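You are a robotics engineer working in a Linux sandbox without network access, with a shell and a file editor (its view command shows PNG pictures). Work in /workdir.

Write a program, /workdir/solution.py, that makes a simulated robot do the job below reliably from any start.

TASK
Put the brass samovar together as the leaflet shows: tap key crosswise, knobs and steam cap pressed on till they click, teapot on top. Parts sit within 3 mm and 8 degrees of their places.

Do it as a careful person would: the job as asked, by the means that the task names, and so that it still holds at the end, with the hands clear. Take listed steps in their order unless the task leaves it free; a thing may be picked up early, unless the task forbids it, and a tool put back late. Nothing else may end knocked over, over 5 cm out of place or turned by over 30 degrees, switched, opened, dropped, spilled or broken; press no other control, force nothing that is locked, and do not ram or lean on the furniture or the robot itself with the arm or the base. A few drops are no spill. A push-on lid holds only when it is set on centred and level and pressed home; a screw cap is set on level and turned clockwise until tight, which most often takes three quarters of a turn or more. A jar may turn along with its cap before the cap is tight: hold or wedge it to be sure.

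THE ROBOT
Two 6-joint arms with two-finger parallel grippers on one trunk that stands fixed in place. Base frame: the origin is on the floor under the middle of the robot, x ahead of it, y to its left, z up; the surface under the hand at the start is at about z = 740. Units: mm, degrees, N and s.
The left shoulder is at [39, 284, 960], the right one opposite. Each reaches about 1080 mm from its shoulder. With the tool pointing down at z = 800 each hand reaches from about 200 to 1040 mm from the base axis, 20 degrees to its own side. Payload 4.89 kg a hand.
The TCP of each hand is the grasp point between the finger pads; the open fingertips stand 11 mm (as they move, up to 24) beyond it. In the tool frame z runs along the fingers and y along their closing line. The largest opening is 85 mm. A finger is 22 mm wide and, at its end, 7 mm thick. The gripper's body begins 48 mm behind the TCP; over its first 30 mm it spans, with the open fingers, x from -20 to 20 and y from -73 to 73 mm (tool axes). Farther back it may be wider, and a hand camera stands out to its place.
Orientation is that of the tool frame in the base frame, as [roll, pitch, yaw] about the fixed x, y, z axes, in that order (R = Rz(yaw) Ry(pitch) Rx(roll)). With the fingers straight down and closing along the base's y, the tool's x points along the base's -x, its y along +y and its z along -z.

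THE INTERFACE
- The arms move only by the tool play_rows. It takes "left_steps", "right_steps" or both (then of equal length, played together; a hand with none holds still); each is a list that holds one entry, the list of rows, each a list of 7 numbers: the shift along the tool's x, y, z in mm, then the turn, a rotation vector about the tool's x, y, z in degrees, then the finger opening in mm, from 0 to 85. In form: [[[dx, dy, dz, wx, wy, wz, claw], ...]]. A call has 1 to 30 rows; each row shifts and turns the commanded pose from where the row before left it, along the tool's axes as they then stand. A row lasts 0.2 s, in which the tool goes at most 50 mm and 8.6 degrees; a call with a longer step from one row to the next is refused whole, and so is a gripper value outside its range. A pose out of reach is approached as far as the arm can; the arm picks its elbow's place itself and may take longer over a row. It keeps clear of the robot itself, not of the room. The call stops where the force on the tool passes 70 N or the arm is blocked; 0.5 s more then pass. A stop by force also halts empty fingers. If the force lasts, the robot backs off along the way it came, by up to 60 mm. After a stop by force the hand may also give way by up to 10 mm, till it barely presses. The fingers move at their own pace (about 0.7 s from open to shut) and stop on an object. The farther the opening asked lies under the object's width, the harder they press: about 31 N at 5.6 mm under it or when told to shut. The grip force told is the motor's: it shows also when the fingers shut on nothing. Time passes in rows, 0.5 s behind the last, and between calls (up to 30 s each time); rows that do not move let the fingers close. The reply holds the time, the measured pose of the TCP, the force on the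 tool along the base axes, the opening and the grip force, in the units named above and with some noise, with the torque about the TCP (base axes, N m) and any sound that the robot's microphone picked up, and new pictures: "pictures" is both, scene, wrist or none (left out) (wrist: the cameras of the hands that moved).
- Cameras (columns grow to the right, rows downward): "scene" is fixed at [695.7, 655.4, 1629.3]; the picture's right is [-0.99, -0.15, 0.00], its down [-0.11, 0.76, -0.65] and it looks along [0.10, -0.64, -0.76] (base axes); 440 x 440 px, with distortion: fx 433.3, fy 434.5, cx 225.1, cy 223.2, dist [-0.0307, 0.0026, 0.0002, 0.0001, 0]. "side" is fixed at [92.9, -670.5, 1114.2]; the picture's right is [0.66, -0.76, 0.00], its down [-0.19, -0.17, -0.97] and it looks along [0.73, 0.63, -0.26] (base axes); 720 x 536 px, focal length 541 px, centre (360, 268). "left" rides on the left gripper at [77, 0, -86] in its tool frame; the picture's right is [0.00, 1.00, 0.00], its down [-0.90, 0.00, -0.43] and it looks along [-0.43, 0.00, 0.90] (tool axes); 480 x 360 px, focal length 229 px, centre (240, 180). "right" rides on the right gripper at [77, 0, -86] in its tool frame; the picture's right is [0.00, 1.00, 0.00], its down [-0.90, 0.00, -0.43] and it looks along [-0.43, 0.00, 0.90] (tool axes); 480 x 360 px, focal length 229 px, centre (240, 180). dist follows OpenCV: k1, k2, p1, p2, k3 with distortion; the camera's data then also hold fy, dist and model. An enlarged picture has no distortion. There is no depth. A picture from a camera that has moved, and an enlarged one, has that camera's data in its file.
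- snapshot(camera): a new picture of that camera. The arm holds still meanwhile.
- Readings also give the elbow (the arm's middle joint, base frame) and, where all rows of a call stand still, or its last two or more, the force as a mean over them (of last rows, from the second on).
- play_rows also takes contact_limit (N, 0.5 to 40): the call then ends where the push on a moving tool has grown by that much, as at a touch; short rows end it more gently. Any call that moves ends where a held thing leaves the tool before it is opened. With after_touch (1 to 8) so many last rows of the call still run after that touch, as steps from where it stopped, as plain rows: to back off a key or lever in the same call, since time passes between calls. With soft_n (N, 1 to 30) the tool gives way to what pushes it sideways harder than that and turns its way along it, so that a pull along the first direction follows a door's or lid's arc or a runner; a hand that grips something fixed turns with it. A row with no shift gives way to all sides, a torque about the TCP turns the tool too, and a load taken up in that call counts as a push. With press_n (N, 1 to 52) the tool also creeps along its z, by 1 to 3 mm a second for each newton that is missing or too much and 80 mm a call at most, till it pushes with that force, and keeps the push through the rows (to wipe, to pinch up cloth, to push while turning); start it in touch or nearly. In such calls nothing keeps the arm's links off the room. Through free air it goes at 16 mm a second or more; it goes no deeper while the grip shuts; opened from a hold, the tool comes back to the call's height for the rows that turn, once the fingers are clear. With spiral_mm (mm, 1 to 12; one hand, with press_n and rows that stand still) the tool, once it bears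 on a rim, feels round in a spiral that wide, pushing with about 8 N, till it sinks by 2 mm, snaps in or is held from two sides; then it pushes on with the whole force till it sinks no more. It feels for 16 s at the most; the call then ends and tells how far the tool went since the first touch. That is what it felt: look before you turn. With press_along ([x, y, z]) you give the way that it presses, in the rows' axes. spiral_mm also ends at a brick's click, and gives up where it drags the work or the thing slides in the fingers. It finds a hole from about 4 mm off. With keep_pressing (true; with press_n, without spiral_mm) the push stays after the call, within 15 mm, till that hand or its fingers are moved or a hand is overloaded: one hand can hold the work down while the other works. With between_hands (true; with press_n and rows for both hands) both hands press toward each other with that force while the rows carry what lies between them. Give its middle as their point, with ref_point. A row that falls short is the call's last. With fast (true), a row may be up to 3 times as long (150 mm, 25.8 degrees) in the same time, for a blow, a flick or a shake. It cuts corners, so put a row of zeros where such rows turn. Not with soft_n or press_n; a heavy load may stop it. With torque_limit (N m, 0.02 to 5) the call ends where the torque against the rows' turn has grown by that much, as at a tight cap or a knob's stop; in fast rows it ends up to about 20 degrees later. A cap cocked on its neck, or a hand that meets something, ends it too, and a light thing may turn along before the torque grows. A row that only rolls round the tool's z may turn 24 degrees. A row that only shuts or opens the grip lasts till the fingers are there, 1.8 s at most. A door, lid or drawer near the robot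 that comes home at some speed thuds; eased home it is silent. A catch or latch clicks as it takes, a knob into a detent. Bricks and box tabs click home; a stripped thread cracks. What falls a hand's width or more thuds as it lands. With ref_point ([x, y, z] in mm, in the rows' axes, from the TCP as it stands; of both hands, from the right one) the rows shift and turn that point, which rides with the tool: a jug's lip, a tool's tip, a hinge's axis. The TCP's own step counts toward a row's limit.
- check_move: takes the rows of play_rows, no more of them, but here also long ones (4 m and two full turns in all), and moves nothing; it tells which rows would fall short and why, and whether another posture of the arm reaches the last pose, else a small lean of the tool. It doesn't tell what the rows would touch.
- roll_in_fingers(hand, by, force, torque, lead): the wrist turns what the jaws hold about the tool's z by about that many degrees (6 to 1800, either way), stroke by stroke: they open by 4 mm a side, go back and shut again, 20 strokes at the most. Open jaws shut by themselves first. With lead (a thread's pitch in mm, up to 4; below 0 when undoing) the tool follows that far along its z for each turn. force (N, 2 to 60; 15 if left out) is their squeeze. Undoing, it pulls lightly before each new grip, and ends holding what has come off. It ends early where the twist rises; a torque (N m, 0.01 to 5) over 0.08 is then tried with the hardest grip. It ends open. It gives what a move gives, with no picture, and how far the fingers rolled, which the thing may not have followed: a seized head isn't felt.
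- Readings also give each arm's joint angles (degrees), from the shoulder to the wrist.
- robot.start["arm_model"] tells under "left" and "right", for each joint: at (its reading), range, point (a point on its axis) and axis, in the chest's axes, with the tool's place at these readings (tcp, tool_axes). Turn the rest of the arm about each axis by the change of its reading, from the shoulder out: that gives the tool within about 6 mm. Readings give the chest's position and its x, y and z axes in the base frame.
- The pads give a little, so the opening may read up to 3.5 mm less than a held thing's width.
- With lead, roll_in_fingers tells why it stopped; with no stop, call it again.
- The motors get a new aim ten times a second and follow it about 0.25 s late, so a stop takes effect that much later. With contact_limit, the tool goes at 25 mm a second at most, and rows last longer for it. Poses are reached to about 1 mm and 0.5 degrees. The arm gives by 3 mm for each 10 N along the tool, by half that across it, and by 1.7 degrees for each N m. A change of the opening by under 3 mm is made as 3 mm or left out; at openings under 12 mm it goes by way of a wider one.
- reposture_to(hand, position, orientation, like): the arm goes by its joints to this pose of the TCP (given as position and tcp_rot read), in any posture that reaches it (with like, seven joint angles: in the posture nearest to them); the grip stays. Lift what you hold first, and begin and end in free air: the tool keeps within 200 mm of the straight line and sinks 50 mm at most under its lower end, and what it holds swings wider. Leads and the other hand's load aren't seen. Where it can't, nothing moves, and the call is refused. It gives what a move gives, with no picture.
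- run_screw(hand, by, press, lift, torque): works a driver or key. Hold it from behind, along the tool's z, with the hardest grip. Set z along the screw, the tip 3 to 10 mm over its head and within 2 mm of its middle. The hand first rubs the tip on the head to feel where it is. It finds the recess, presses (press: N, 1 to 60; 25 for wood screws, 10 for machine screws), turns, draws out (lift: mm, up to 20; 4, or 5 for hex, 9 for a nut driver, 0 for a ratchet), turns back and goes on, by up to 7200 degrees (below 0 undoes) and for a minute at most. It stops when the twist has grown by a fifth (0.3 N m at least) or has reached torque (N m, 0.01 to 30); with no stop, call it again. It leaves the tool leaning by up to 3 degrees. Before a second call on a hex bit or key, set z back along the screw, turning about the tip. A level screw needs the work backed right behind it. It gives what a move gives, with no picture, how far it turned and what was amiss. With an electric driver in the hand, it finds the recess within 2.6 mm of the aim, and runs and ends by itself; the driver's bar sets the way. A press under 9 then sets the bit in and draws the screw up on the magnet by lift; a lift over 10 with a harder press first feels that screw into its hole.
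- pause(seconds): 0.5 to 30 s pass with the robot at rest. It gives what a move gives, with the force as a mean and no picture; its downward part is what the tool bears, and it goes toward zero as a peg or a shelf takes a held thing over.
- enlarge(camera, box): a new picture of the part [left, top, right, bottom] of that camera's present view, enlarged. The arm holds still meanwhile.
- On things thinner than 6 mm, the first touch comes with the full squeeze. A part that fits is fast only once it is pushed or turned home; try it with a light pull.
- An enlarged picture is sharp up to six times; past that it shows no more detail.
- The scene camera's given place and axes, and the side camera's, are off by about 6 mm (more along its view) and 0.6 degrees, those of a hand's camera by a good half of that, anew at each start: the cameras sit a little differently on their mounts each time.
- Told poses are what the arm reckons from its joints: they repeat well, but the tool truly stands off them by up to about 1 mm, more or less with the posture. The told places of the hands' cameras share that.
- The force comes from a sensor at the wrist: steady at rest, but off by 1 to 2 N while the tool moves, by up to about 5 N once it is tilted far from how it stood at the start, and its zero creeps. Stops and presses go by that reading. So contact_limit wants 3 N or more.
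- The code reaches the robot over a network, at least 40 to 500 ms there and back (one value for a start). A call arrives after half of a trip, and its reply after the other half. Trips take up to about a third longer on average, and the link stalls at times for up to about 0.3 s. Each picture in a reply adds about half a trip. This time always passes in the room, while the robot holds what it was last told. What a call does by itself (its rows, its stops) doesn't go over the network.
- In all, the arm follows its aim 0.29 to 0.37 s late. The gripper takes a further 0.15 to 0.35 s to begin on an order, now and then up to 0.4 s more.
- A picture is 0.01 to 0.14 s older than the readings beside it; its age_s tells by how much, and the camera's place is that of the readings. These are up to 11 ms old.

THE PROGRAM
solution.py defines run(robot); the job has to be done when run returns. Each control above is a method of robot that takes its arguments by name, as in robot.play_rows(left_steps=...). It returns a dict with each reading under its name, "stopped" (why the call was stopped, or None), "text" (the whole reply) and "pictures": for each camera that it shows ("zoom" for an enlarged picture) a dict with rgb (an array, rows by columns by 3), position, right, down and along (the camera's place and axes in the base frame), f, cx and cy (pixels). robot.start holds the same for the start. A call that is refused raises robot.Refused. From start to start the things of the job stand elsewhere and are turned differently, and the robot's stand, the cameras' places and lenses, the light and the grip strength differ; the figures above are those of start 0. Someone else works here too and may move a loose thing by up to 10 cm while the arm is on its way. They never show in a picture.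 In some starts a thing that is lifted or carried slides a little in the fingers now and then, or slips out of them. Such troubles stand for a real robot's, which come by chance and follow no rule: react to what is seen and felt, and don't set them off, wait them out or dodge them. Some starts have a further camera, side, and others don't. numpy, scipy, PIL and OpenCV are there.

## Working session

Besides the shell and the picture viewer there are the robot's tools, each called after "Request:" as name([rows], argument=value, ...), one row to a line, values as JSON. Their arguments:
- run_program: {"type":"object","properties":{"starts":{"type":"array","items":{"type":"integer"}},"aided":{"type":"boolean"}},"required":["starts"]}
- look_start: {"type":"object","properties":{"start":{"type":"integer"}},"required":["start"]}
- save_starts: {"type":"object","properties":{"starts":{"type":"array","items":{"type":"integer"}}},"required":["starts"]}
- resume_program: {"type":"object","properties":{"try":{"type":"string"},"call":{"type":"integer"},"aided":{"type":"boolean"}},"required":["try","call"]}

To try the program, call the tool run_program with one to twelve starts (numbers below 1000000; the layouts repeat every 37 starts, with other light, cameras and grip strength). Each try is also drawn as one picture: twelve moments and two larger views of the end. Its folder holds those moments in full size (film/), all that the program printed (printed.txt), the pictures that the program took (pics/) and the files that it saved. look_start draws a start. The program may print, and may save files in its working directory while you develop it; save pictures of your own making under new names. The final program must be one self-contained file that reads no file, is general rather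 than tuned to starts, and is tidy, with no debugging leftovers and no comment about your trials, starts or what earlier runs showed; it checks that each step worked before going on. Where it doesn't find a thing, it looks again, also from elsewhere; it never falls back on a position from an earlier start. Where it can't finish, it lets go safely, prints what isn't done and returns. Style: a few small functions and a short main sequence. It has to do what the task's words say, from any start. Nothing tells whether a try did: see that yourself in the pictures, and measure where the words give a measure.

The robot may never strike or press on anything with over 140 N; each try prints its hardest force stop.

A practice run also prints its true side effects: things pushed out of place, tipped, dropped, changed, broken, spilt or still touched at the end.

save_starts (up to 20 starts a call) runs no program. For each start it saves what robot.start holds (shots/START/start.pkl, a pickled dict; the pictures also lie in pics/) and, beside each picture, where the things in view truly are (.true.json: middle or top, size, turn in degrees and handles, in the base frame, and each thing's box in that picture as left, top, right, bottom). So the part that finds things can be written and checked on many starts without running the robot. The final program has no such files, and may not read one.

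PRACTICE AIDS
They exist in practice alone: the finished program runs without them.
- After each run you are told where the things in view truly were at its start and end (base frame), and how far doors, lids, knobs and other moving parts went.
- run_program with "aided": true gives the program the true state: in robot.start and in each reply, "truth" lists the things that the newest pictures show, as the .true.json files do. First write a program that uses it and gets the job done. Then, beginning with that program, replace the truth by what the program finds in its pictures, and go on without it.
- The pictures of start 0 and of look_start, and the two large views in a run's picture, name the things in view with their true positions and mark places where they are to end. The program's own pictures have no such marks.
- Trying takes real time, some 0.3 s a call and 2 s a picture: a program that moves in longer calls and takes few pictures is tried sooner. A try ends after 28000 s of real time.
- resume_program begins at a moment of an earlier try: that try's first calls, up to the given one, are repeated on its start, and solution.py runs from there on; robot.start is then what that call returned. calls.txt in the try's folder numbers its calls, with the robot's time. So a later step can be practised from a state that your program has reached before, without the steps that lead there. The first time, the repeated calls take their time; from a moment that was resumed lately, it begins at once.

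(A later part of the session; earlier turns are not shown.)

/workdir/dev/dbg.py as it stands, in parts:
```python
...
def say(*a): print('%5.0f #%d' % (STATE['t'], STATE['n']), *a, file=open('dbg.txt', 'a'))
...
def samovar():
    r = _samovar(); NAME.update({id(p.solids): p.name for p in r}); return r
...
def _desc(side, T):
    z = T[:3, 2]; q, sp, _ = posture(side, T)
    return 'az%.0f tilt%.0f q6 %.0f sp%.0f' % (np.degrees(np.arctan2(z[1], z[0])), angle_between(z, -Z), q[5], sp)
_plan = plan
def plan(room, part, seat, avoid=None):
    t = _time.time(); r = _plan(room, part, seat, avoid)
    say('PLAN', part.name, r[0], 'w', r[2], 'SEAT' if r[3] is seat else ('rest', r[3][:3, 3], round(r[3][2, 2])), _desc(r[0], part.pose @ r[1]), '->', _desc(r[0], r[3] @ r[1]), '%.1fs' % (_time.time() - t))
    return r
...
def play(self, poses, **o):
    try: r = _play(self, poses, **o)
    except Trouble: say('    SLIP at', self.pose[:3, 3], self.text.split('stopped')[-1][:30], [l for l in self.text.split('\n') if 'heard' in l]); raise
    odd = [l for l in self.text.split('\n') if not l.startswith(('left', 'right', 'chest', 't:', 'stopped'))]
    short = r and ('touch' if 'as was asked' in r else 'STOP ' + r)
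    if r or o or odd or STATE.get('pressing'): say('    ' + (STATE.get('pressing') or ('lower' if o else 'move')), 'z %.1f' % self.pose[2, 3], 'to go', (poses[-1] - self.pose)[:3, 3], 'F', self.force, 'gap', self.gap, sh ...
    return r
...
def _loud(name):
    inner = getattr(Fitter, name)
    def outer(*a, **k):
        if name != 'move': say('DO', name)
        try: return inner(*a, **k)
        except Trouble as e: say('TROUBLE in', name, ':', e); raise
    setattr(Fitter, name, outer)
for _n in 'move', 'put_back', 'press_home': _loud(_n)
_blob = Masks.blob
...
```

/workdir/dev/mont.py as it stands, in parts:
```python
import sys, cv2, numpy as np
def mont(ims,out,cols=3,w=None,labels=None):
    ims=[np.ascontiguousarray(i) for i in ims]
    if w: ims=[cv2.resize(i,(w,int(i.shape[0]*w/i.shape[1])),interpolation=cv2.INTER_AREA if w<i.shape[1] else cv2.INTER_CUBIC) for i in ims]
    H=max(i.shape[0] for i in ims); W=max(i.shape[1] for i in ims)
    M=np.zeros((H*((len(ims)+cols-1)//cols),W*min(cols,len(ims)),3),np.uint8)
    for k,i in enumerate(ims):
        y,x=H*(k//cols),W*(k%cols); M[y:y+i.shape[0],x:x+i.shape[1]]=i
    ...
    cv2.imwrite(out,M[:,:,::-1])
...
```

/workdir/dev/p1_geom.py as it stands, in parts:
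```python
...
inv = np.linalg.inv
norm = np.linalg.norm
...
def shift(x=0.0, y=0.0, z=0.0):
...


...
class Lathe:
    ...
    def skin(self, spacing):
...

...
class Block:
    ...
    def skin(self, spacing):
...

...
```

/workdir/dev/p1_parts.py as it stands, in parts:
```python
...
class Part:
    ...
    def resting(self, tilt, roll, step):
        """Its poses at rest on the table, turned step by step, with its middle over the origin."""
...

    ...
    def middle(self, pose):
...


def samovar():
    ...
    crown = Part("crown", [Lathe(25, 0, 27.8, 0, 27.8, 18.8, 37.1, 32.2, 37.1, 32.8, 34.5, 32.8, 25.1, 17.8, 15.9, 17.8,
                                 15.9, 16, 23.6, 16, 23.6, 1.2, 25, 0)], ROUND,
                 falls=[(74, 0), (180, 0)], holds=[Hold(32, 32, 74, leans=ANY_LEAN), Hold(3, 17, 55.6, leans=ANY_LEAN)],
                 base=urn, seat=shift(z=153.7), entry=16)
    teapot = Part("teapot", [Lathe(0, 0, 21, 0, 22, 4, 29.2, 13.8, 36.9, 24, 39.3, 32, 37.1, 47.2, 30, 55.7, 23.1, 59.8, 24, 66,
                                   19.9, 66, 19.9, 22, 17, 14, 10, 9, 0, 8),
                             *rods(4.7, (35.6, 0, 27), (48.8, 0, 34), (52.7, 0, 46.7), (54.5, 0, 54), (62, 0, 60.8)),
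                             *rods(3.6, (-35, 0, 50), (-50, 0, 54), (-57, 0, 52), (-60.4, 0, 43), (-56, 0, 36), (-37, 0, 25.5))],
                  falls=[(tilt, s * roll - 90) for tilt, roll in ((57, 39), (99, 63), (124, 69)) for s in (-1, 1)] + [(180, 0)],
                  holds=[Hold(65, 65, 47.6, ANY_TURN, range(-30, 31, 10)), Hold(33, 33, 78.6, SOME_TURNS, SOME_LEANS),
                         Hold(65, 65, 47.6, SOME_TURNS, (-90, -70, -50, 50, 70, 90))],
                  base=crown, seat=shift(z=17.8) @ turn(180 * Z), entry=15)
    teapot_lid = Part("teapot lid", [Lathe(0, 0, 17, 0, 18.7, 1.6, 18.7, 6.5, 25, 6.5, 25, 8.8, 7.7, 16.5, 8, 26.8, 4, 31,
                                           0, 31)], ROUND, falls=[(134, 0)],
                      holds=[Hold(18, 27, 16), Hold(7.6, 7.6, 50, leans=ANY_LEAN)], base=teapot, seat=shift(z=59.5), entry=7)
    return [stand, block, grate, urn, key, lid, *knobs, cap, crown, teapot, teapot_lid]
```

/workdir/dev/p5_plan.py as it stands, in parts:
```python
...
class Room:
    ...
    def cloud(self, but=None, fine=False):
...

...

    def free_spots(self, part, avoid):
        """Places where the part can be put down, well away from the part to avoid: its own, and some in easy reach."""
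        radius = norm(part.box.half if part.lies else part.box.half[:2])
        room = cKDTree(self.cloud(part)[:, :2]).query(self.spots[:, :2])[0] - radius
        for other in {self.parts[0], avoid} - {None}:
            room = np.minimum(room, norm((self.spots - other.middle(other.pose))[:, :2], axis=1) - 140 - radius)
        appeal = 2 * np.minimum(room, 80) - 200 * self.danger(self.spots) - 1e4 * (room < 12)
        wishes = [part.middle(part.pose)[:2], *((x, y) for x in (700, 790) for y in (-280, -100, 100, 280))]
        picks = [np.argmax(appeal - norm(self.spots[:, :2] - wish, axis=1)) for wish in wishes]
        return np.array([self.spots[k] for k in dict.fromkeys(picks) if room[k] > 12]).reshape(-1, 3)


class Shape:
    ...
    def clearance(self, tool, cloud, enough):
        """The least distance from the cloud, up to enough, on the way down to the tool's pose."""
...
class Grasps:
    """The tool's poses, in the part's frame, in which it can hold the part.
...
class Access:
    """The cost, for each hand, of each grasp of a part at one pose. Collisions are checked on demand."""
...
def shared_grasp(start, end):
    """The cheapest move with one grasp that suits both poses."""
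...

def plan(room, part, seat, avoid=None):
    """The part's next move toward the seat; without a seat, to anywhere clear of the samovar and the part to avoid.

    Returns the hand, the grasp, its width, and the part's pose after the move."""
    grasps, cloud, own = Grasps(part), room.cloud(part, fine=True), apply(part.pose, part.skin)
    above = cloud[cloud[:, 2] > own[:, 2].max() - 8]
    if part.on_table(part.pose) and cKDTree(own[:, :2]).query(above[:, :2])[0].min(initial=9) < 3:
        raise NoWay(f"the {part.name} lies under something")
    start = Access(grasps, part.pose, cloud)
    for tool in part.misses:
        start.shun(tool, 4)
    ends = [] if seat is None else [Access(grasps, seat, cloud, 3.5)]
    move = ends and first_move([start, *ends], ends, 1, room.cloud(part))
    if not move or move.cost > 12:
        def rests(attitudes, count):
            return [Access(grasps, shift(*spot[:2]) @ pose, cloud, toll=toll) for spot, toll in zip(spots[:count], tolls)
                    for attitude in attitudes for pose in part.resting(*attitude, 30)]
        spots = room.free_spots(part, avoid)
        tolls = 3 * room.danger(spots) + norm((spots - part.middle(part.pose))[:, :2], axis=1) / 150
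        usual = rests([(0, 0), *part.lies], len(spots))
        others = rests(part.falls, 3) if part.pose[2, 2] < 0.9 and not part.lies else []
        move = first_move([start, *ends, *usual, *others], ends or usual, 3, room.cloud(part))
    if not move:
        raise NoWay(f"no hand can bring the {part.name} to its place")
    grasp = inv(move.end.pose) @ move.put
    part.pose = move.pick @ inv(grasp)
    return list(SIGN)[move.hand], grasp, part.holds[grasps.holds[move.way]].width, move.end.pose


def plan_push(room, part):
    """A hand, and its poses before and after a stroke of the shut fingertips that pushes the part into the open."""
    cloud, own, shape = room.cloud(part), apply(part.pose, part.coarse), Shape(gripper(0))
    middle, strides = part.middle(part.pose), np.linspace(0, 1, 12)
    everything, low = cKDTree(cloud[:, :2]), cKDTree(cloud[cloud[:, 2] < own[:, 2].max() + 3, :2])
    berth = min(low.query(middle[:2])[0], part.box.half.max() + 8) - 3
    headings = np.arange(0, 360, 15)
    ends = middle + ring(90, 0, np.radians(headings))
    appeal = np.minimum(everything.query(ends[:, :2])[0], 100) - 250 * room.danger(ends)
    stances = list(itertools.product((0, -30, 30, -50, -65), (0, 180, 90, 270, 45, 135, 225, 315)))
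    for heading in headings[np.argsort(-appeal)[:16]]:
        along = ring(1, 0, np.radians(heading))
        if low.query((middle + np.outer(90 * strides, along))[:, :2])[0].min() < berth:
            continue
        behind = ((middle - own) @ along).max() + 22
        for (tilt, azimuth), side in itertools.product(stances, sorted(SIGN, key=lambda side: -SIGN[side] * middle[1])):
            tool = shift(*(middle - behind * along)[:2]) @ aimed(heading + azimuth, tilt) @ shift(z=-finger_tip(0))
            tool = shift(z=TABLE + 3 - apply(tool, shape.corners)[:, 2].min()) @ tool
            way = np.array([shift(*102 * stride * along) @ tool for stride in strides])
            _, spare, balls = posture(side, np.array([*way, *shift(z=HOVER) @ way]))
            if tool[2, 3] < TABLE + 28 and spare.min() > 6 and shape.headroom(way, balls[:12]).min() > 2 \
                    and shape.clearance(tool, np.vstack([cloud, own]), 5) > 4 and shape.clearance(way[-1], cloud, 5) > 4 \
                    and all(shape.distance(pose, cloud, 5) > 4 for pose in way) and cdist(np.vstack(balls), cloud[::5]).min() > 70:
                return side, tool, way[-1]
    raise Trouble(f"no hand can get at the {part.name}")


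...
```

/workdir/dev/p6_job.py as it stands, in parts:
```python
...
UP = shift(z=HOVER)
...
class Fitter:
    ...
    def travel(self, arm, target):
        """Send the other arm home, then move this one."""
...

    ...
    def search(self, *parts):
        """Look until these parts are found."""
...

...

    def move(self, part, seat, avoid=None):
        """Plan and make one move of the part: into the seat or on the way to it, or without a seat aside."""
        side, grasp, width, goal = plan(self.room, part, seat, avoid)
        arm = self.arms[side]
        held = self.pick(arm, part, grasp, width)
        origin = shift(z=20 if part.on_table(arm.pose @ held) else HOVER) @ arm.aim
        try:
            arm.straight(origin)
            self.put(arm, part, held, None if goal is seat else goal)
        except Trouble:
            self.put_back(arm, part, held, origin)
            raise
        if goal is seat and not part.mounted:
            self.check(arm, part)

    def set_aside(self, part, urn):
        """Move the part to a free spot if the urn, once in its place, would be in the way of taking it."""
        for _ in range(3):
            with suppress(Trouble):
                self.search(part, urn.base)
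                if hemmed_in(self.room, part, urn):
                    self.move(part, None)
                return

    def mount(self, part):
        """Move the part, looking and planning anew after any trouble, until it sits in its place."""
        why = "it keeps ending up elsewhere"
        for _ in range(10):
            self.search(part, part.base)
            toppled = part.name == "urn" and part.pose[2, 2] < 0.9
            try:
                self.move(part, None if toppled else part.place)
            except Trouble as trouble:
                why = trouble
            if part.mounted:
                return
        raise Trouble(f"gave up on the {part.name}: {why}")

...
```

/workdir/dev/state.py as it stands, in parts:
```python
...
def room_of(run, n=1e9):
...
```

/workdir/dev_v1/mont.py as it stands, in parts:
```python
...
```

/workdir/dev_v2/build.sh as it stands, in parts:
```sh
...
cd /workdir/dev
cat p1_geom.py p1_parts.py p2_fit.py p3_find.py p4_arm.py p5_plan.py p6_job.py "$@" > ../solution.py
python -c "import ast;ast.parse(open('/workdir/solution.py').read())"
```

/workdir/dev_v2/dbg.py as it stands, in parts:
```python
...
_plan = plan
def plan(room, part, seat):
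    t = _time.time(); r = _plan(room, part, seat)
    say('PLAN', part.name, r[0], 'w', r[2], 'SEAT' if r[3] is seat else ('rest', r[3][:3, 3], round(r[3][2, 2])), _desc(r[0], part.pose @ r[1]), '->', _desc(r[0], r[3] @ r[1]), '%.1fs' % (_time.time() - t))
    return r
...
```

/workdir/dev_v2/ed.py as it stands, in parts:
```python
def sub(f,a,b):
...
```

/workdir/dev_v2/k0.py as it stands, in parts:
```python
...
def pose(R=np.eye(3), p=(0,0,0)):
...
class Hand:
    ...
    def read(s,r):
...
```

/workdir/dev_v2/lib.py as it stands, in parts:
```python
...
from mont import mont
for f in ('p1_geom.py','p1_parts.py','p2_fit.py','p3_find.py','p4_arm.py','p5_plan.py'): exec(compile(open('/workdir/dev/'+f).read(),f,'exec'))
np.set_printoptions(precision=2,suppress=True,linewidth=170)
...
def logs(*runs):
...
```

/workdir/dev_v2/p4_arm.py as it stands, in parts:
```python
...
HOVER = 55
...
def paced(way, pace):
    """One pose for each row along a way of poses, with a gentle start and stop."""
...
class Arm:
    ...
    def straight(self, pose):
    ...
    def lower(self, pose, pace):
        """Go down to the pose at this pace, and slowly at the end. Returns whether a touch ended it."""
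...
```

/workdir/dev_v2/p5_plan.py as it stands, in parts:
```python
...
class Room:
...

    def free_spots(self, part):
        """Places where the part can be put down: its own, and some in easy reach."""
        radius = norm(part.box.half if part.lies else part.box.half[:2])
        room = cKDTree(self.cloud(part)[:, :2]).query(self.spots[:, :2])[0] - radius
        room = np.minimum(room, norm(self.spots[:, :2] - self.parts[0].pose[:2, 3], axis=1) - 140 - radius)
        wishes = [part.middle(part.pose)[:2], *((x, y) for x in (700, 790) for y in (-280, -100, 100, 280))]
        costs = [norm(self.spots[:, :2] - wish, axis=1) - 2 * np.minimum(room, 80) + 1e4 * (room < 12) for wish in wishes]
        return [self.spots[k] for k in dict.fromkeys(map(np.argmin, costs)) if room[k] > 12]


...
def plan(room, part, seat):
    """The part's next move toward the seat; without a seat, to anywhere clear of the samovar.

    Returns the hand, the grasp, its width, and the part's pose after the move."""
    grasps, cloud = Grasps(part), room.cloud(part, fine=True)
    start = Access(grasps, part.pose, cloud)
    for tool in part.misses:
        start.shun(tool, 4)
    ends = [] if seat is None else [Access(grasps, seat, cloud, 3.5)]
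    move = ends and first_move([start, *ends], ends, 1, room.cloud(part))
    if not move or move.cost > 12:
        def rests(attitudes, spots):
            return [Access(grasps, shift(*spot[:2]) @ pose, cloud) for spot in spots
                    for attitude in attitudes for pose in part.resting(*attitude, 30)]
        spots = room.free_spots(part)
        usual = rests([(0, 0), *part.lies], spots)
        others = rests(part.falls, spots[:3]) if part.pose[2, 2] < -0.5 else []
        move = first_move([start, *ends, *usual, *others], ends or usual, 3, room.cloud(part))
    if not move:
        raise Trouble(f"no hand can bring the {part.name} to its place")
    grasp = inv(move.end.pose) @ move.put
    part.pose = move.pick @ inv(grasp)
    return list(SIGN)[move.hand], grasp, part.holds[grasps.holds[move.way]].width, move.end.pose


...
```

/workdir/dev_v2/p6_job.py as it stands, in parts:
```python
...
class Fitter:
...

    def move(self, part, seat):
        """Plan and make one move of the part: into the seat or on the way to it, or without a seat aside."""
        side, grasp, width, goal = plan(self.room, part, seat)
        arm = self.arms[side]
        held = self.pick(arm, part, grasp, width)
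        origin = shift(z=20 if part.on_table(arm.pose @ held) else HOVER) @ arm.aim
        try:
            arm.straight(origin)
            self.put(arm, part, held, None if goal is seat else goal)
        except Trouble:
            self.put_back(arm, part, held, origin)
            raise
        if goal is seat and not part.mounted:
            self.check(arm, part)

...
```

```bash
cd /workdir/dev; cat p2_fit.py p3_find.py; cat real.py; cat state.py; cat mc.py; cat ed.py; cat ev.sh drops.sh show.sh
```

```text
# ---------------------------------------------------------------- fitting edges in pictures

OPPONENT = np.array([[0.33, 0.33, 0.33], [1.2, -1.2, 0], [0.5, 0.5, -1]], np.float32)


class View:
    """A picture of a hand's camera."""

    def __init__(self, picture, tool, mount, gap):
        self.rgb, self.f = picture["rgb"], picture["f"]
        self.centre = np.array([picture["cx"], picture["cy"]]) - 0.5
        self.tool, self.camera = tool, tool @ mount
        self.hand = gripper(gap)[:-1], tool
        self.smooth = cv2.GaussianBlur(self.rgb.astype(np.float32) @ OPPONENT.T, (0, 0), 1.0)

    @property
    def eye(self):
        return self.camera[:3, 3]

    def project(self, points):
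        local = apply(inv(self.camera), points)
        return self.centre + self.f * local[..., :2] / np.maximum(local[..., 2:], 1)

    def at_height(self, pixels, z):
        """Where the rays of these pixels meet the level z."""
        rays = np.insert((pixels - self.centre) / self.f, 2, 1, axis=-1) @ self.camera[:3, :3].T
        return self.eye + rays * (z - self.eye[2]) / np.minimum(rays[..., 2:], -0.05)

    def contains(self, pixels, border=3):
        return np.all((pixels > border) & (pixels < np.array(self.rgb.shape[1::-1]) - border - 1), axis=-1)


def sample(image, pixels):
    return cv2.remap(image, pixels.astype(np.float32), None, cv2.INTER_LINEAR, borderMode=cv2.BORDER_REPLICATE)


class Probes:
    """Short lines across a model's edges, and where along each the picture shows an edge."""
    REACH = 48

    def __init__(self, view, solids, pose, others=()):
        self.scale = view.f / norm(pose[:3, 3] - view.eye)
        points, tangents = outline(solids, pose, view.eye, 5 / self.scale, [view.hand, *others])
        pixels = view.project(points)
        along = view.project(points + 0.01 * tangents) - pixels
        along /= norm(along, axis=1)[:, None] + 1e-12
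        keep = view.contains(pixels)
        if keep.sum() < 20:
            raise OutOfSight("a part is out of sight")
        self.points, self.pixels, along = points[keep], pixels[keep], along[keep]
        self.view, self.across = view, along[:, ::-1] * (1, -1)
        self.steps = np.arange(-self.REACH, self.REACH + 1)
        lines = self.pixels[:, None] + self.steps[:, None] * self.across[:, None]
        strips = [sample(view.smooth, lines + k * along[:, None]) for k in (-2, 0, 2)]
        slope = norm(np.gradient(np.mean(strips, 0), axis=1), axis=2)
        slope = np.maximum(slope - 0.5 * norm(strips[2] - strips[0], axis=2) / 4, 0)
        before, after = np.roll(slope, 1, 1), np.roll(slope, -1, 1)
        peak = (slope > before) & (slope >= after) & (np.abs(self.steps) < self.REACH)
        self.strength = peak * slope ** 2 / (slope ** 2 + 2.5 ** 2)
        self.offsets = self.steps + peak * 0.5 * (after - before) / np.maximum(2 * slope - before - after, 1e-6)

    def rates(self, frame):
        """Pixels across each edge for a small nudge of the model about this frame."""
        moved = [apply(frame @ nudge(0.01 * step) @ inv(frame), self.points) for step in np.eye(6)]
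        return np.sum((self.view.project(np.array(moved)) - self.pixels) * self.across, 2).T / 0.01

    def support(self, expected, blur):
        """Edge strength summed over the probes, for each row of expected offsets."""
        wide = gaussian_filter1d(maximum_filter1d(self.strength, 2 * int(blur) + 1), blur)
        columns = np.clip(np.rint(expected).astype(int) + self.REACH, 0, 2 * self.REACH)
        return wide[np.arange(len(wide)), columns].sum(-1)

    def match(self, expected, blur):
        """The offset of the edge near each expected one, and how sure it is."""
        weights = self.strength * np.exp(-0.5 * ((self.offsets - expected[:, None]) / blur) ** 2)
        total = weights.sum(1) + 1e-9
        return np.sum(weights * self.offsets, 1) / total, weights.max(1)


def descend(lines, rates, step, spread, blurs):
    """Pull the nudge toward the nearest edges; spread is how far each of its six parts may be off."""
    for blur in blurs:
        offsets, weights = lines.match(rates @ step, blur)
        pull = 0.1 * rates.T * weights
        step = np.linalg.solve(np.diag(1 / spread ** 2) + pull @ rates, pull @ offsets)
    return weights.mean(), step


def fit(view, solids, pose, spread, frame=None, others=()):
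    """The pose near the given one whose edges suit the view best, and the share of edges found.

    spread tells how far the pose may be off along and about the axes of frame."""
    spread = np.maximum(spread, 1e-3)
    frame = shift(*pose[:3, 3]) if frame is None else frame
    lines = Probes(view, solids, pose, others)
    rates = lines.rates(frame)
    tries = np.random.default_rng(0).normal(size=(2500, 6)) * spread
    starts = [np.zeros(6), *tries[np.argsort(-lines.support(tries @ rates.T, 2.0))[:6]]]
    step = max((descend(lines, rates, start, spread, (3, 3, 2, 2, 1.5, 1.5)) for start in starts), key=lambda r: r[0])[1]
    pose = frame @ nudge(step) @ inv(frame) @ pose
    lines = Probes(view, solids, pose, others)
    support, step = descend(lines, lines.rates(frame), np.zeros(6), spread * 0.5, (2, 1.5, 1.5, 1.5))
    return frame @ nudge(step) @ inv(frame) @ pose, support


def locate(view, part, pose, spread, frame, others):
    """Fit the part near the pose, with wider and wider searches."""
    starts = [(width, pose, spread, frame) for width in (1, 3, 6)]
    starts += [(2, rival, *part.leeway(rival)) for rival in part.rivals(pose)]
    best, found = 0.39, None
    for width, start, spread, frame in starts:
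        seen, support = fit(view, part.solids, start, spread * np.where(spread < 1, 1, width), frame, others)
        if support > best + 0.06:
            best, found = support, seen
    if found is None:
        raise Trouble(f"the {part.name} is not where it should be")
    return found


def true_turn(view, part, pose, others):
    """The pose, turned about its axis to where the part's small details show best; None if that is unclear."""
    def evidence(turned):
        with suppress(OutOfSight):
            lines = Probes(view, part.solids[1:], turned, [(part.solids[:1], turned), *others])
            return np.sum(lines.match(np.zeros(len(lines.points)), 1 + lines.scale)[1] - 0.4)
        return 0

    poses = [pose @ turn(yaw * Z) for yaw in range(0, 360, 4)]
    scores = [evidence(turned) for turned in poses]
    best = np.argmax(scores)
    return poses[best] if scores[best] > np.roll(scores, -best)[7:-6].max() + 6 else None


# ---------------------------------------------------------------- finding parts by their silhouettes

def chroma(rgb):
    logs = np.log(cv2.GaussianBlur(rgb.astype(np.float32), (0, 0), 0.9) + 8)
    return logs[..., 1:2] - logs[..., ::2]


def table_colour(rgb):
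    colours = chroma(rgb)
    return np.median(colours[(colours[..., 0] > 0.08) & (colours[..., 1] < 0.45)], 0)


def square(size):
    return np.ones((size, size), np.uint8)


class Masks:
    """Half-size masks of a view: what is not bare table, what the hand hides, and what tells nothing."""

    def __init__(self, view, green):
        self.view = view
        off = (chroma(view.rgb) - green)[::2, ::2]
        light = view.smooth[::2, ::2, 0]
        dark = light < 0.45 * cv2.medianBlur(light.astype(np.uint8), 41)
        self.filled = (off[..., 0] < -0.5 * green[0]) | (np.abs(off[..., 1]) > 0.2) | dark & (off[..., 0] < -0.3 * green[0])
        self.pixels = 2.0 * np.moveaxis(np.indices(light.shape)[::-1], 0, -1)
        hand = hidden([view.hand], view.at_height(self.pixels, TABLE).reshape(-1, 3), view.eye)
        self.hand = cv2.dilate(hand.reshape(light.shape).astype(np.uint8), square(5)) > 0
        bare = cv2.morphologyEx(np.uint8(~self.filled & ~self.hand), cv2.MORPH_OPEN, square(9))
        table = cv2.fillConvexPoly(bare, cv2.convexHull(cv2.findNonZero(bare)), 1) if bare.any() else bare
        self.blind = self.hand | (table == 0)

    def silhouette(self, part, pose):
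        pixels = self.view.project(apply(pose, part.skin))
        columns, rows = np.rint(pixels[self.view.contains(pixels, 0)] / 2).astype(int).T
        mask = np.zeros(self.filled.shape, np.uint8)
        mask[rows, columns] = 1
        return cv2.morphologyEx(mask, cv2.MORPH_CLOSE, square(5))

    def explained(self, parts):
        return cv2.dilate(sum((self.silhouette(part, part.pose) for part in parts), 0 * self.hand.astype(np.uint8)), square(5)) > 0

    def blob(self, known, tried):
        """The place and radius of the most distinct blob on the table that nothing explains, or None."""
        ground = self.view.at_height(self.pixels, TABLE + 10)
        scale = norm(ground - self.view.eye, axis=2) * 2 / self.view.f
        seen = ~self.blind & ~self.explained(known)
        layers = np.float32(np.dstack([self.filled & seen, seen]))
        regions = cv2.connectedComponents(np.uint8(self.filled | self.blind))[1]
        joined = np.isin(regions, regions[self.blind])
        allowed = (np.abs(ground[..., 0] - 870) < 350) & (np.abs(ground[..., 1]) < 680)
        for point, radius in tried:
            allowed &= norm(ground - point, axis=2) > radius + 8
        best, found = 0.35, None
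        for size in 2, 3, 5, 8, 12, 18, 27:
            inner, outer = (cv2.boxFilter(layers, -1, (2 * k + 1,) * 2, normalize=False, borderType=cv2.BORDER_CONSTANT)
                            for k in (size, 2 * size))
            core, rim = (sums[..., 0] / np.maximum(sums[..., 1], 3 * size ** 2) for sums in (inner, outer - inner))
            contrast = (core - rim - 0.25 * joined) * (allowed & (np.abs(size * scale - 63) < 57))
            if contrast.max() > best:
                at = np.unravel_index(contrast.argmax(), contrast.shape)
                best, found = contrast[at], (ground[at], size * scale[at])
        return found

    def match(self, part, pose, evidence):
        """Slide the part's silhouette over the evidence. Returns the best contrast and the pose there."""
        inside = self.silhouette(part, pose)
        rim = cv2.dilate(inside, square(9)) - inside
        if self.view.contains(self.view.project(apply(pose, part.coarse))).mean() < 0.8 or inside.sum() < 150:
            return 0, pose
        kernel = (inside / inside.sum() - rim / max(rim.sum(), 1)).astype(np.float32)
        contrast = cv2.matchTemplate(np.pad(evidence, 36, constant_values=0.5), kernel, cv2.TM_CCORR)
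        _, best, _, at = cv2.minMaxLoc(contrast)
        middle = part.middle(pose)
        moved = self.view.at_height(self.view.project(middle) + 2 * (np.array(at) - 36), middle[2])
        return best, shift(*moved - middle) @ pose


def identify(masks, point, missing, known, fallen):
    """Which of the missing parts shows at the point, and its pose, or None. It may have fallen over, if so told."""
    view = masks.view
    evidence = np.where(masks.blind | masks.explained(known), 0.5, masks.filled).astype(np.float32)
    guesses = []
    kinds = {id(part.solids): part for part in missing}.values()
    for part, attitude in [(part, way) for part in kinds for way in [(0, 0), *part.lies, *part.falls * fallen]]:
        poses = part.resting(*attitude, 15)
        place = view.at_height(view.project(point), part.middle(poses[0])[2])
        matches = [masks.match(part, shift(*place[:2]) @ pose, evidence) for pose in poses]
        doubt = 0.05 * (attitude in part.falls)
        guesses += [(*masks.match(part, pose, evidence), part, doubt) for _, pose in sorted(matches, key=lambda m: -m[0])[:3]]
    results = []
    for contrast, pose, part, doubt in sorted(guesses, key=lambda g: -g[0])[:9]:
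        if contrast > 0.5:
            with suppress(Trouble):
                pose, support = fit(view, part.solids, pose, *part.leeway(pose), bodies(known))
                results.append((support * masks.match(part, pose, evidence)[0] - doubt, part, pose))
    score, part, pose = max(results, key=lambda r: r[0], default=(0, None, None))
    return (part, pose) if score > 0.42 else None


def bodies(parts):
    return [(part.solids, part.pose) for part in parts]
from mc import *
import re
for run,name in [('027_start75','teapot'),('027_start77','teapot'),('026_start37','teapot'),('027_start76','tap key'),('027_start78','tap key'),('026_start46','tap key'),('027_start77','steam cap'),('027_start81','steam cap'),('027_start79','left knob'),('027_start75','right knob'),('027_start76','right knob'),('027_start79','right knob'),('027_start78','crown')][int(sys.argv[1])::2]:
    txt=open(f'/workdir/runs/{run}/dbg.txt').read(); m=re.search(r'#(\d+) GAVEUP '+name,txt); n=300 if name=='crown' else int(m[1]) if m else 1e9
    room,P=room_of(run,n); part=P[name]
    for p in room.parts[2:room.parts.index(part)]:
        if not p.on_table(p.pose) or 'knob' in p.name and p is not part: p.pose=p.place
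    log=[]; t=time.time(); m=part.middle(part.pose); print(run,name,(m-room.parts[0].pose[:3,3]).round(),round(angle_between(part.pose[:3,2],Z)),solve(room,part,log),' '.join(log),'%.0fs'%(time.time()-t),flush=True)
from lib import *
from tplan import describe
def room_of(run, n=1e9):
    room=Room(); P={p.name:p for p in room.parts}
    for e in logs(run):
        if e['n']>n: break
        if e['kind']=='chart':
            room.leaflet,room.spots=e['leaflet'],e['spots']; room.inland=e.get('inland')
            if room.inland is None:
                m=np.zeros((321,164),np.uint8); c=((room.spots[:,:2]-(480,-800))/5).astype(int); m[c[:,1],c[:,0]]=1
                m=np.uint8(cv2.distanceTransform(1-m,cv2.DIST_L2,3)<16); room.inland=5*cv2.distanceTransform(m,cv2.DIST_L2,3)
            for k,p in e['others']: P[k].pose=p
            room.sort_knobs()
        elif e['kind'] in('blob',) and e['got'] is not None and len(room.spots): P[e['name']].pose=e['got']
        elif e['kind'] in('table','put  ','seat ') and len(room.spots):
            for k,p in e['others']:
                if 'knob' not in k and e['kind']!='seat ': P[k].pose=p
            ks=[p for k,p in e['others'] if 'knob' in k]
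            if len(ks)==2 and e['kind']!='seat ': P['left knob'].pose,P['right knob'].pose=ks
            P[e['name']].pose=e['got']
    return room,P
"""Monte Carlo: drop a part somewhere along its way and see whether the planner recovers."""
from state import *
import lib
RUNS=['026_start%d'%s for s in (37,38,39,40,4,45,46,47,48,49,50,51)]+['022_start%d'%s for s in (5,6,7,15)]
BASE={}
def fresh(run):
    if run not in BASE:
        n=[e['n'] for e in logs(run) if e['kind']=='chart'][0]; r,_=room_of(run,n); BASE[run]=(r.leaflet,r.spots,r.inland,[p.pose for p in r.parts])
    room=Room(); room.leaflet,room.spots,room.inland,poses=BASE[run]
    for p,q in zip(room.parts,poses): p.pose=q
    return room
def case(name,seed):
    rng=np.random.default_rng(seed); room=fresh(RUNS[seed%len(RUNS)]); k=[p.name for p in room.parts].index(name); part=room.parts[k]
    if room.missing(): return None
    for p in room.parts[2:k]: p.pose=p.place; p.mounted=True
    a,b=part.middle(part.pose),part.place[:3,3]; part.pose=None; tree=cKDTree(room.cloud(fine=True))
    atts=[(0,0)]*(not part.lies)+list(part.lies)*3+list(part.falls); att=atts[rng.integers(len(atts))]
    for _ in range(200):
        xy=(a+rng.uniform(.1,.9)*(b-a))[:2]+rng.normal(size=2)*45
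        pose=shift(*xy)@turn(rng.uniform(0,360)*Z)@part.resting(*att,360)[0]
        c=apply(pose,part.skin)
        if room.danger(np.array([[*xy,0]]))[0]<.75 and tree.query(c)[0].min()>2 and norm(xy-room.parts[0].pose[:2,3])>60: break
    else: return None
    part.pose=pose; return room,part,att
def solve(room,part,log):
    for leg in range(8):
        toppled=part.name=='urn' and part.pose[2,2]<.9; seat=None if toppled else part.place
        try: side,g,w,goal=lib.plan(room,part,seat)
        except NoWay:
            try: side,a,b=plan_push(room,part)
            except Trouble: log.append('NOPUSH'); return False
            u=(b-a)[:3,3]; part.pose=shift(*u*.8)@part.pose; log.append('push%.0f/%.0f'%(np.degrees(np.arctan2(u[1],u[0])),angle_between(a[:3,2],-Z)))
            continue
        log.append('%s%.0f>%s'%(side[0],w,'seat' if goal is seat else '%.0f'%angle_between(goal[:3,2],Z))); part.pose=goal
        if goal is seat: return True
    return False
if __name__=='__main__':
    lo,hi=int(sys.argv[1]),int(sys.argv[2])
    for name in sys.argv[3:]:
        n=ok=0; T=0; L=0
        for seed in range(lo,hi):
            c=case(name,seed)
            if c is None: continue
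            room,part,att=c; log=[]; t=time.time(); m=part.middle(part.pose); z=part.pose[:3,2]; r=solve(room,part,log); n+=1; ok+=r; T=max(T,time.time()-t); L+=len(log)
            if not r or len(log)>3: print('  ',name,seed,'OK' if r else 'FAIL',att,'at',m[:2].round(),'rel',(m-room.parts[0].pose[:3,3])[:2].round(),'az %.0f'%np.degrees(np.arctan2(z[1],z[0])),' '.join(log),'%.0fs'%(time.time()-t),flush=True)
        print(name,ok,'of',n,'legs %.1f'%(L/n),'max %.0fs'%T,flush=True)
def sub(f,a,b):
    s=open(f).read(); assert s.count(a)==1,(f,a,s.count(a)); open(f,'w').write(s.replace(a,b))
def cut(f,a,b,new):
    s=open(f).read(); i=s.index(a); j=s.index(b,i) if b else len(s); open(f,'w').write(s[:i]+new+s[j:])
#!/bin/sh
# only the noteworthy lines
for r in "$@"; do echo "== $r $(grep -c PLAN /workdir/runs/$r/dbg.txt) plans, $(grep -c snap /workdir/runs/$r/dbg.txt) snaps"; grep -E 'TROUBLE|STOP|SLIP|thud|FAILED|DO press|Error|TURN [a-z ]* -?[0-9]' /workdir/runs/$r/dbg.txt | sed 's/; the commanded.*//; s/array(//; s/ q6 *[-0-9]*//g' | cut -c1-150; done
#!/bin/sh
for r in "$@"; do echo "== $r"; awk '/DROP|SLIP/{f=1; print; next} f&&/blob.*\(/{print; next} /GAVEUP|STOP|Error|TROUBLE in (press|move : the (fing|.*(sit|go down|not where)))/{print} f&&/PLAN/{print} /snap|look put/{f=0}' /workdir/runs/$r/dbg.txt | sed "s/; the commanded.*//; s/array(//; s/ q6 *[-0-9]*//g; s/ sp[0-9]*//g; s/') 0\.\([0-9]*\) .*/ .\1/; s/blob \[[^]]*\] ('//; s/^ *[0-9]* //; s/\.[0-9]\b//g; s/  */ /g; s/['()]//g" | cut -c1-110; done
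#!/bin/sh
grep -v ' blob \|  press \|  feel_down ' /workdir/runs/$1/dbg.txt | cut -c1-170
```

```bash
cd /workdir/dev; cat > /tmp/e.py <<'EOF'
from ed import *
sub('p5_plan.py','''    def free_spots(self, part, avoid):
        """Places where the part can be put down, well away from the part to avoid: its own, and some in easy reach."""''','''    def free_spots(self, part):
        """Places where the part can be put down, well away from the stand: near its own, and some in easy reach."""''')
sub('p5_plan.py','''        for other in {self.parts[0], avoid} - {None}:
            room = np.minimum(room, norm((self.spots - other.middle(other.pose))[:, :2], axis=1) - 140 - radius)
''','''        room = np.minimum(room, norm(self.spots[:, :2] - self.parts[0].pose[:2, 3], axis=1) - 140 - radius)
''')
sub('p5_plan.py','def plan(room, part, seat, avoid=None):','def plan(room, part, seat):')
sub('p5_plan.py','to anywhere clear of the samovar and the part to avoid.','to anywhere clear of the samovar.')
sub('p5_plan.py','room.free_spots(part, avoid)','room.free_spots(part)')
sub('p5_plan.py',''' and shape.clearance(way[-1], cloud, 5) > 4 \\''',''' \\''')
sub('p5_plan.py','''np.array([*way, *shift(z=HOVER) @ way]))''','''np.array([*way, shift(z=HOVER) @ tool]))''')
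sub('p6_job.py','def move(self, part, seat, avoid=None):','def move(self, part, seat):')
sub('p6_job.py','plan(self.room, part, seat, avoid)','plan(self.room, part, seat)')
sub('p6_job.py','''    def set_aside(self''','''    def push(self, part):
        """Push a part that no hand can take into the open, with the shut fingertips."""
        side, start, end = plan_push(self.room, part)
        arm = self.arms[side]
        arm.opening = 0
        self.travel(arm, UP @ start)
        part.pose = None
        if not arm.lower(start, 5):
            behind = arm.aim
            arm.play(paced([behind, end @ inv(start) @ behind], 4), contact_limit=6)
            arm.straight(behind)
        arm.straight(UP @ arm.aim)

    def set_aside(self''')
sub('p6_job.py','''        for _ in range(10):
            self.search(part, part.base)
            toppled = part.name == "urn" and part.pose[2, 2] < 0.9
            try:
                self.move(part, None if toppled else part.place)
            except Trouble as trouble:
''','''        for _ in range(14):
            self.search(part, part.base)
            toppled = part.name == "urn" and part.pose[2, 2] < 0.9
            try:
                self.move(part, None if toppled else part.place)
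            except NoWay:
                self.push(part)
            except Trouble as trouble:
''')
sub('dbg.py','def plan(room, part, seat, avoid=None):','def plan(room, part, seat):')
sub('dbg.py','_plan(room, part, seat, avoid)','_plan(room, part, seat)')
sub('dbg.py',"for _n in 'move', 'put_back', 'press_home': _loud(_n)","""for _n in 'move', 'put_back', 'press_home', 'push': _loud(_n)
_plan_push = plan_push
def plan_push(room, part):
    r = _plan_push(room, part); say('PLAN push', part.name, r[0], r[1][:3, 3], '->', r[2][:3, 3], _desc(r[0], r[1])); return r""")
EOF
PYTHONPATH=. python /tmp/e.py; cat lib.py; cat stable.py | head -60
```

```text
import sys,pickle,time,json,glob; sys.path.insert(0,'/workdir/dev')
from mont import mont
for f in ('p1_geom.py','p1_parts.py','p2_fit.py','p3_find.py','p4_arm.py','p5_plan.py'): exec(compile(open('/workdir/dev/'+f).read(),f,'exec'))
np.set_printoptions(precision=2,suppress=True,linewidth=170)
NAMES={'fire grate':'grate','samovar urn':'urn','tap key':'tap key','samovar lid':'lid','samovar crown':'crown','small teapot':'teapot','small teapot lid':'teapot lid','lid knob':'knob','steam cap':'steam cap','key block':'key block','samovar stand':'stand'}
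def truth_pose(t,part):
    n=NAMES[t['name']]; c=t['centre']
    if t['tilt']<45:
        yaw=-90 if n=='stand' else t['yaw']+180*(n=='teapot')
        return shift(c[0],c[1],t['foot_top_z'][0])@turn(yaw*Z)@shift(0,29*(n=='urn'))
    return shift(*c[:2])@turn((t['yaw']+180+180*(n=='knob'))*Z)@part.resting(*part.lies[0],360)[0]
def things(s):
    T={}
    for f in glob.glob(f'/workdir/shots/{s}/pics/*.true.json'):
        for t in json.load(open(f))['things']:
            if t['name'] in NAMES: T[t['name']+str(t['centre'])]=t
    return list(T.values())
def draw(view,solids,pose,others=(),s=1,im=None):
    im=cv2.resize(view.rgb,None,fx=s,fy=s,interpolation=cv2.INTER_CUBIC) if im is None else im
    try: P=Probes(view,solids,pose,others)
    except Trouble: return im
    o,w=P.match(np.zeros(len(P.pixels)),1.5)
    for p,k in zip(P.pixels,w):
        cv2.circle(im,tuple(np.rint(((p+.5)*s-.5)*8).astype(int)),6,(0,255,255) if k>.3 else (255,0,255),-1,cv2.LINE_AA,3)
    return im
def unpack(d):
    v=View(dict(rgb=d['rgb'],f=d['f'],cx=d['c'][0]+.5,cy=d['c'][1]+.5),d['tool'],inv(d['tool'])@d['camera'],d['gap'] or 85); return v
def logs(*runs):
    out=[]
    for r in runs:
        for e in pickle.load(open(glob.glob(f'/workdir/runs/{r}*/log.pkl')[0],'rb')):
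            e['run']=r
            if e['kind']=='blob' and e['got']: e['name'],e['got']=e['got']
            out.append(e)
    return out
def rectify(v,pose,xr,zr,s,step=10):
    xs=np.arange(xr[0],xr[1],1/s); zs=np.arange(zr[1],zr[0],-1/s)
    g=np.stack(np.broadcast_arrays(xs[None],0,zs[:,None]),-1)
    im=sample(v.rgb,v.project(apply(pose,g))).copy()
    for x in range(-100,101,step):
        for z in range(0,200,step): cv2.circle(im,(int((x-xr[0])*s),int((zr[1]-z)*s)),1,(255,255,255) if x and z%50 else (255,0,0),-1)
    return im
from lib import *
def com(part):
    # volume-weighted
    tot=0; c=np.zeros(3)
    for s in part.solids:
        p=s.corners; 
        if norm(p[0]-p[-1])>0: p=np.vstack([p,p[:1]])
        r0,z0,r1,z1=p[:-1,0],p[:-1,1],p[1:,0],p[1:,1]; cr=r0*z1-r1*z0
        V=2*np.pi*np.sum((r0+r1)*cr)/6; M=2*np.pi*np.sum((r0*z1+2*r0*z0+2*r1*z1+r1*z0)*cr)/24
        tot+=V; c+=V*apply(s.frame,[0,0,M/V])
    return c/tot
for part in samovar()[2:]:
    if part.name=='right knob': continue
    pts=skin(part.solids,.5 if part.box.half.max()<30 else 1.2); pts=pts[ConvexHull(pts).vertices]; c=com(part); q=pts-c
    rng=np.random.default_rng(0); D=rng.normal(size=(300,3)); D/=norm(D,axis=1)[:,None]
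    for it in range(900):
        k=(D@q.T).argmax(1); p=q[k]; g=p-(p*D).sum(1)[:,None]*D; D-=g/(norm(g,axis=1)[:,None]+1e-9)*(.02 if it<700 else .003); D/=norm(D,axis=1)[:,None]
    up=-D; tilt=np.degrees(np.arccos(up[:,2])); roll=np.degrees(np.arctan2(up[:,0],up[:,1]))
    if part.mates>2: roll*=0
    if part.mates==2: roll=(roll+90)%180-90
    roll[(tilt<2)|(tilt>178)]=0
    G=[]
    for t,r in zip(tilt,roll):
        for g in G:
            if abs(g[0]-t)<3 and abs(g[1]-r)<5: g[2]+=1; break
        else: G.append([t,r,1])
    print(part.name,'com',c.round(1),[(round(t),round(r),round(n/3)) for t,r,n in sorted(G,key=lambda g:-g[2]) if n>2],'| have',part.lies,part.falls)
E=[e for e in logs('027_start79') if e['kind']=='blob' and e['n'] in(117,126,142)]
key=samovar()[4]
for e in E:
    v=unpack(e['view']); best=[]
    for t in (79,88,95):
      for r in (-60,-45,-30,30,45,60):
        for pose in key.resting(t,r,30):
            p=shift(710,-25)@pose; sp,fr=key.leeway(p)
            try: p,s=fit(v,key.solids,p,np.array([6,6,.7,3,6,9]),fr)
            except Trouble: continue
            best.append((round(s,2),round(np.degrees(np.arccos(p[2,2]))),round(np.degrees(np.arctan2(p[2,0],p[2,1])))))
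    print(sorted(best)[-3:])
```

```bash
cd /workdir/dev; export OMP_NUM_THREADS=1; python stable.py 2>&1 | head -9 | cut -c1-260; cat > /tmp/t.py <<'EOF'
from mc import *
import re
run,name='027_start77','teapot'
txt=open(f'/workdir/runs/{run}/dbg.txt').read(); m=re.search(r'#(\d+) GAVEUP '+name,txt); n=int(m[1])
room,P=room_of(run,n); part=P[name]
print(part.pose, part.middle(part.pose)-room.parts[0].pose[:3,3])
g=Grasps(part); cloud=room.cloud(part,fine=True)
a=Access(g,part.pose,cloud)
H=np.array(g.holds)
for h in range(3): print(h, np.isfinite(a.costs[:,H==h]).sum())
mv=shared_grasp(a,a); print(mv.cost, mv.way and g.holds[mv.way])
for att in part.falls:
    b=Access(g,shift(750,-250)@part.resting(*att,360)[0],cloud); mv=shared_grasp(b,b); print(att,mv.cost, mv.way and g.holds[mv.way], b.pose[2,:3])
EOF
PYTHONPATH=. python /tmp/t.py
```

```text
grate com [0.  0.  5.4] [(132, 0, 59), (0, 0, 40)] | have () [(132, 0)]
urn com [-0.  -2.1 64.4] [(61, 67, 16), (61, -67, 13), (138, -2, 10), (79, 146, 9), (0, 0, 8), (50, 67, 8), (114, 31, 7), (51, -67, 6), (79, -147, 5), (138, -140, 4), (114, -31, 3), (138, 140, 3), (144, 90, 2), (144, -90, 1)] | have () [(88, -153), (88, 153), 
tap key com [ 0.  -0.  25.4] [(102, -1, 99)] | have [(101, 0)] [(69, 90)]
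lid com [0.  0.4 9.6] [(180, 0, 54), (0, 0, 46)] | have () ()
left knob com [ 0.   0.  17.6] [(78, 0, 39), (90, 0, 37), (135, 0, 17), (0, 0, 4), (180, 0, 3)] | have [(90, 0)] [(78, 0), (135, 0), (180, 0)]
steam cap com [ 0.   0.  11.5] [(90, 0, 70), (130, 0, 21), (0, 0, 9)] | have [(90, 0)] [(130, 0)]
crown com [ 0.   0.  15.7] [(74, 0, 46), (180, 0, 31), (0, 0, 24)] | have () [(74, 0), (180, 0)]
teapot com [ 0.2  0.  32.2] [(180, 0, 14), (0, 0, 8), (56, 136, 6), (56, -131, 5), (57, 44, 5), (125, -20, 4), (98, 147, 3), (125, 150, 3), (56, -51, 3), (125, -158, 3), (56, 37, 3), (98, 33, 3), (56, -36, 2), (125, 30, 2), (56, 171, 2), (57, -157, 2), (56, -1
teapot lid com [0.  0.  9.3] [(133, 0, 54), (0, 0, 45)] | have () [(134, 0)]Traceback (most recent call last):
  File "/tmp/t.py", line 1, in <module>
    from mc import *
  File "/workdir/dev/mc.py", line 2, in <module>
    from state import *
  File "/workdir/dev/state.py", line 1, in <module>
    from lib import *
  File "/workdir/dev/lib.py", line 2, in <module>
    from mont import mont
  File "/workdir/dev/mont.py", line 1, in <module>
    import sys, cv2, numpy as np
ModuleNotFoundError: No module named 'cv2'
```

```bash
cd /workdir/dev; export OMP_NUM_THREADS=1; PYTHONPATH=.:$PYTHONPATH python /tmp/t.py
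```

```text
[[  -0.89   -0.39   -0.21  689.81]
 [  -0.07    0.59   -0.8  -235.06]
 [   0.44   -0.71   -0.55  797.67]
 [   0.      0.      0.      1.  ]] [-138.64 -361.9    39.69]
0 0
1 578
2 77
6.697441390582492 1
(57, -129) 5.273945263453893 0 [-0.65 -0.53  0.54]
(57, -51) 5.277976444789342 0 [-0.65  0.53  0.54]
(99, -153) 10.225549016680036 2 [-0.45 -0.88 -0.16]
(99, -27) 10.20491031238011 2 [-0.45  0.88 -0.16]
(124, -159) 10.366477761949806 1 [-0.3  -0.77 -0.56]
(124, -21) 10.366181646074567 1 [-0.3   0.77 -0.56]
(180, 0) 4.3686229315671055 1 [ 0.  0. -1.]
```

```bash
cd /workdir/dev; export OMP_NUM_THREADS=1; cat > /tmp/t.py <<'EOF'
from mc import *
import re
ims=[]
for run in sorted(glob.glob('/workdir/runs/02[67]_start*')):
    run=run.split('/')[-1]
    try: L=logs(run)
    except Exception: continue
    last=None
    for e in L:
        if e.get('name')=='teapot' and e['kind'] in('blob','table') and e['got'][2,2]<.9:
            print(run,e['n'],e['kind'],e['got'][2,:3]); last=e
    if last: ims.append(f'/workdir/runs/{run}/f{last["n"]:03d}.jpg')
print(' '.join(ims))
part=samovar()[10]
pts=skin(part.solids,1.2)
EOF
PYTHONPATH=.:$PYTHONPATH python /tmp/t.py | tee /tmp/o.txt; python mont.py 3 480 $(tail -1 /tmp/o.txt); python stable.py 2>&1 | grep '^teapot com'
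```

```text
026_start37 219 blob [-0.59 -0.63  0.51]
026_start37 220 table [-0.51 -0.7   0.5 ]
026_start37 220 table [-0.51 -0.7   0.49]
027_start75 377 blob [-0.65  0.53  0.54]
027_start75 378 table [-0.65  0.53  0.54]
027_start75 378 table [-0.5   0.69  0.52]
027_start77 337 blob [-0.3   0.78 -0.55]
027_start77 338 table [-0.3   0.78 -0.55]
027_start77 338 table [ 0.44 -0.71 -0.55]
027_start79 413 blob [-0.66 -0.56  0.5 ]
027_start79 414 table [-0.66 -0.57  0.49]
027_start79 421 blob [-0.66 -0.55  0.51]
027_start79 422 table [-0.66 -0.56  0.49]
027_start79 455 blob [-0.65 -0.53  0.54]
027_start79 456 table [-0.64 -0.57  0.51]
027_start79 456 table [-0.51 -0.7   0.5 ]
027_start79 459 table [-0.51 -0.7   0.49]
027_start79 459 table [-0.51 -0.7   0.49]
/workdir/runs/026_start37/f220.jpg /workdir/runs/027_start75/f378.jpg /workdir/runs/027_start77/f338.jpg /workdir/runs/027_start79/f459.jpg
teapot com [ 0.2  0.  32.2] [(180, 0, 14), (0, 0, 8), (56, 136, 6), (56, -131, 5), (57, 44, 5), (125, -20, 4), (98, 147, 3), (125, 150, 3), (56, -51, 3), (125, -158, 3), (56, 37, 3), (98, 33, 3), (56, -36, 2), (125, 30, 2), (56, 171, 2), (57, -157, 2), (56, -144, 2), (57, 25, 2), (125, 8, 2), (57, 13, 2), (57, 142, 2), (56, 161, 2), (125, -11, 1), (57, -177, 1), (57, -13, 1), (56, -167, 1), (98, 2, 1), (125, 19, 1), (56, 6, 1)] | have () [(57, -129), (57, -51), (99, -153), (99, -27), (124, -159), (124, -21), (180, 0)]
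```

View /tmp/m.png

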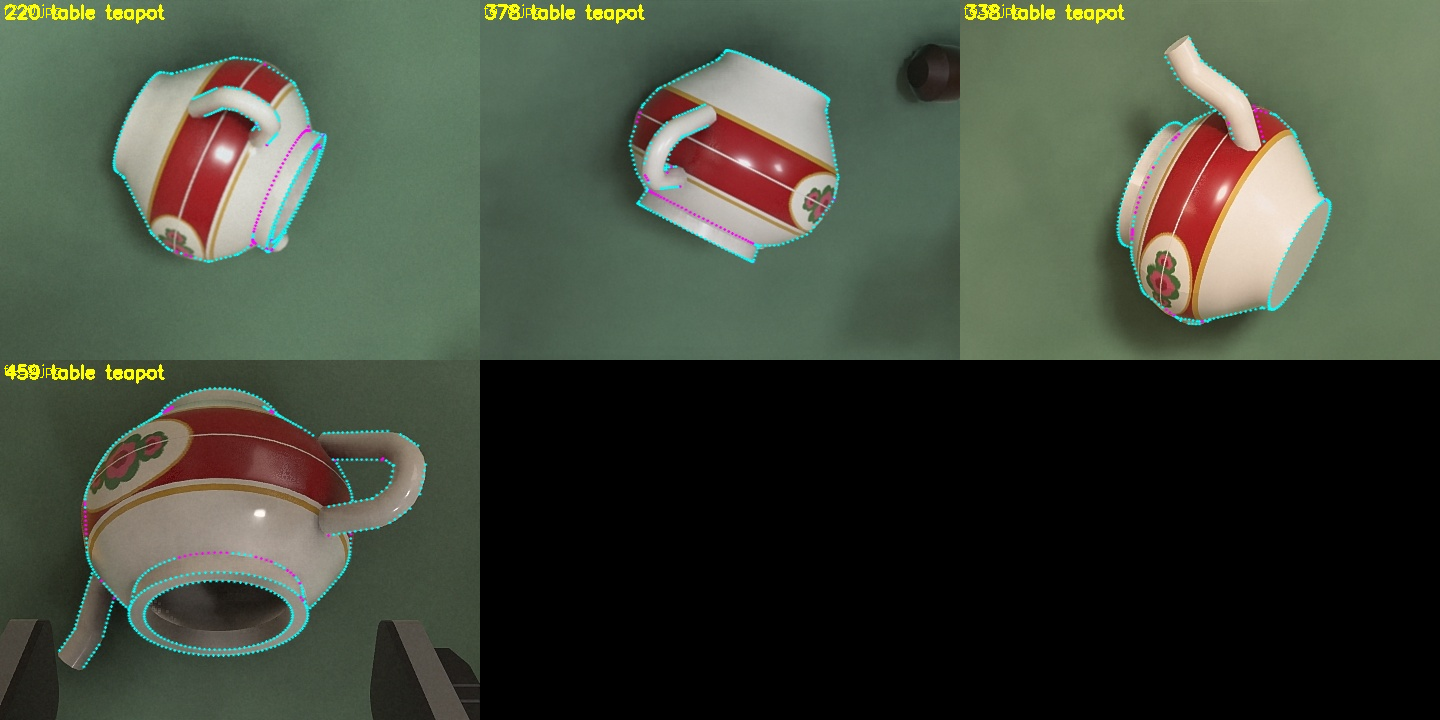

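```bash
cd /workdir/dev; export OMP_NUM_THREADS=1; python - <<'EOF'
from ed import *
sub('p1_parts.py','''falls=[(tilt, s * roll - 90) for tilt, roll in ((57, 39), (99, 63), (124, 69)) for s in (-1, 1)] + [(180, 0)],''',
'''falls=[(180, 0), *((tilt, 90 + s * roll) for tilt, rolls in ((57, (50, 130)), (99, (57, 117)), (124, (60, 111)))
                                     for roll in rolls for s in (-1, 1))],''')
EOF
(python real.py 0 > /tmp/r0.txt 2>&1 &  python real.py 1 > /tmp/r1.txt 2>&1; wait); cat /tmp/r0.txt /tmp/r1.txt
```

```text
Still running in the background as job /tmp/bash_jobs.1000/a797d0e9cf67 (pid 7390).
```

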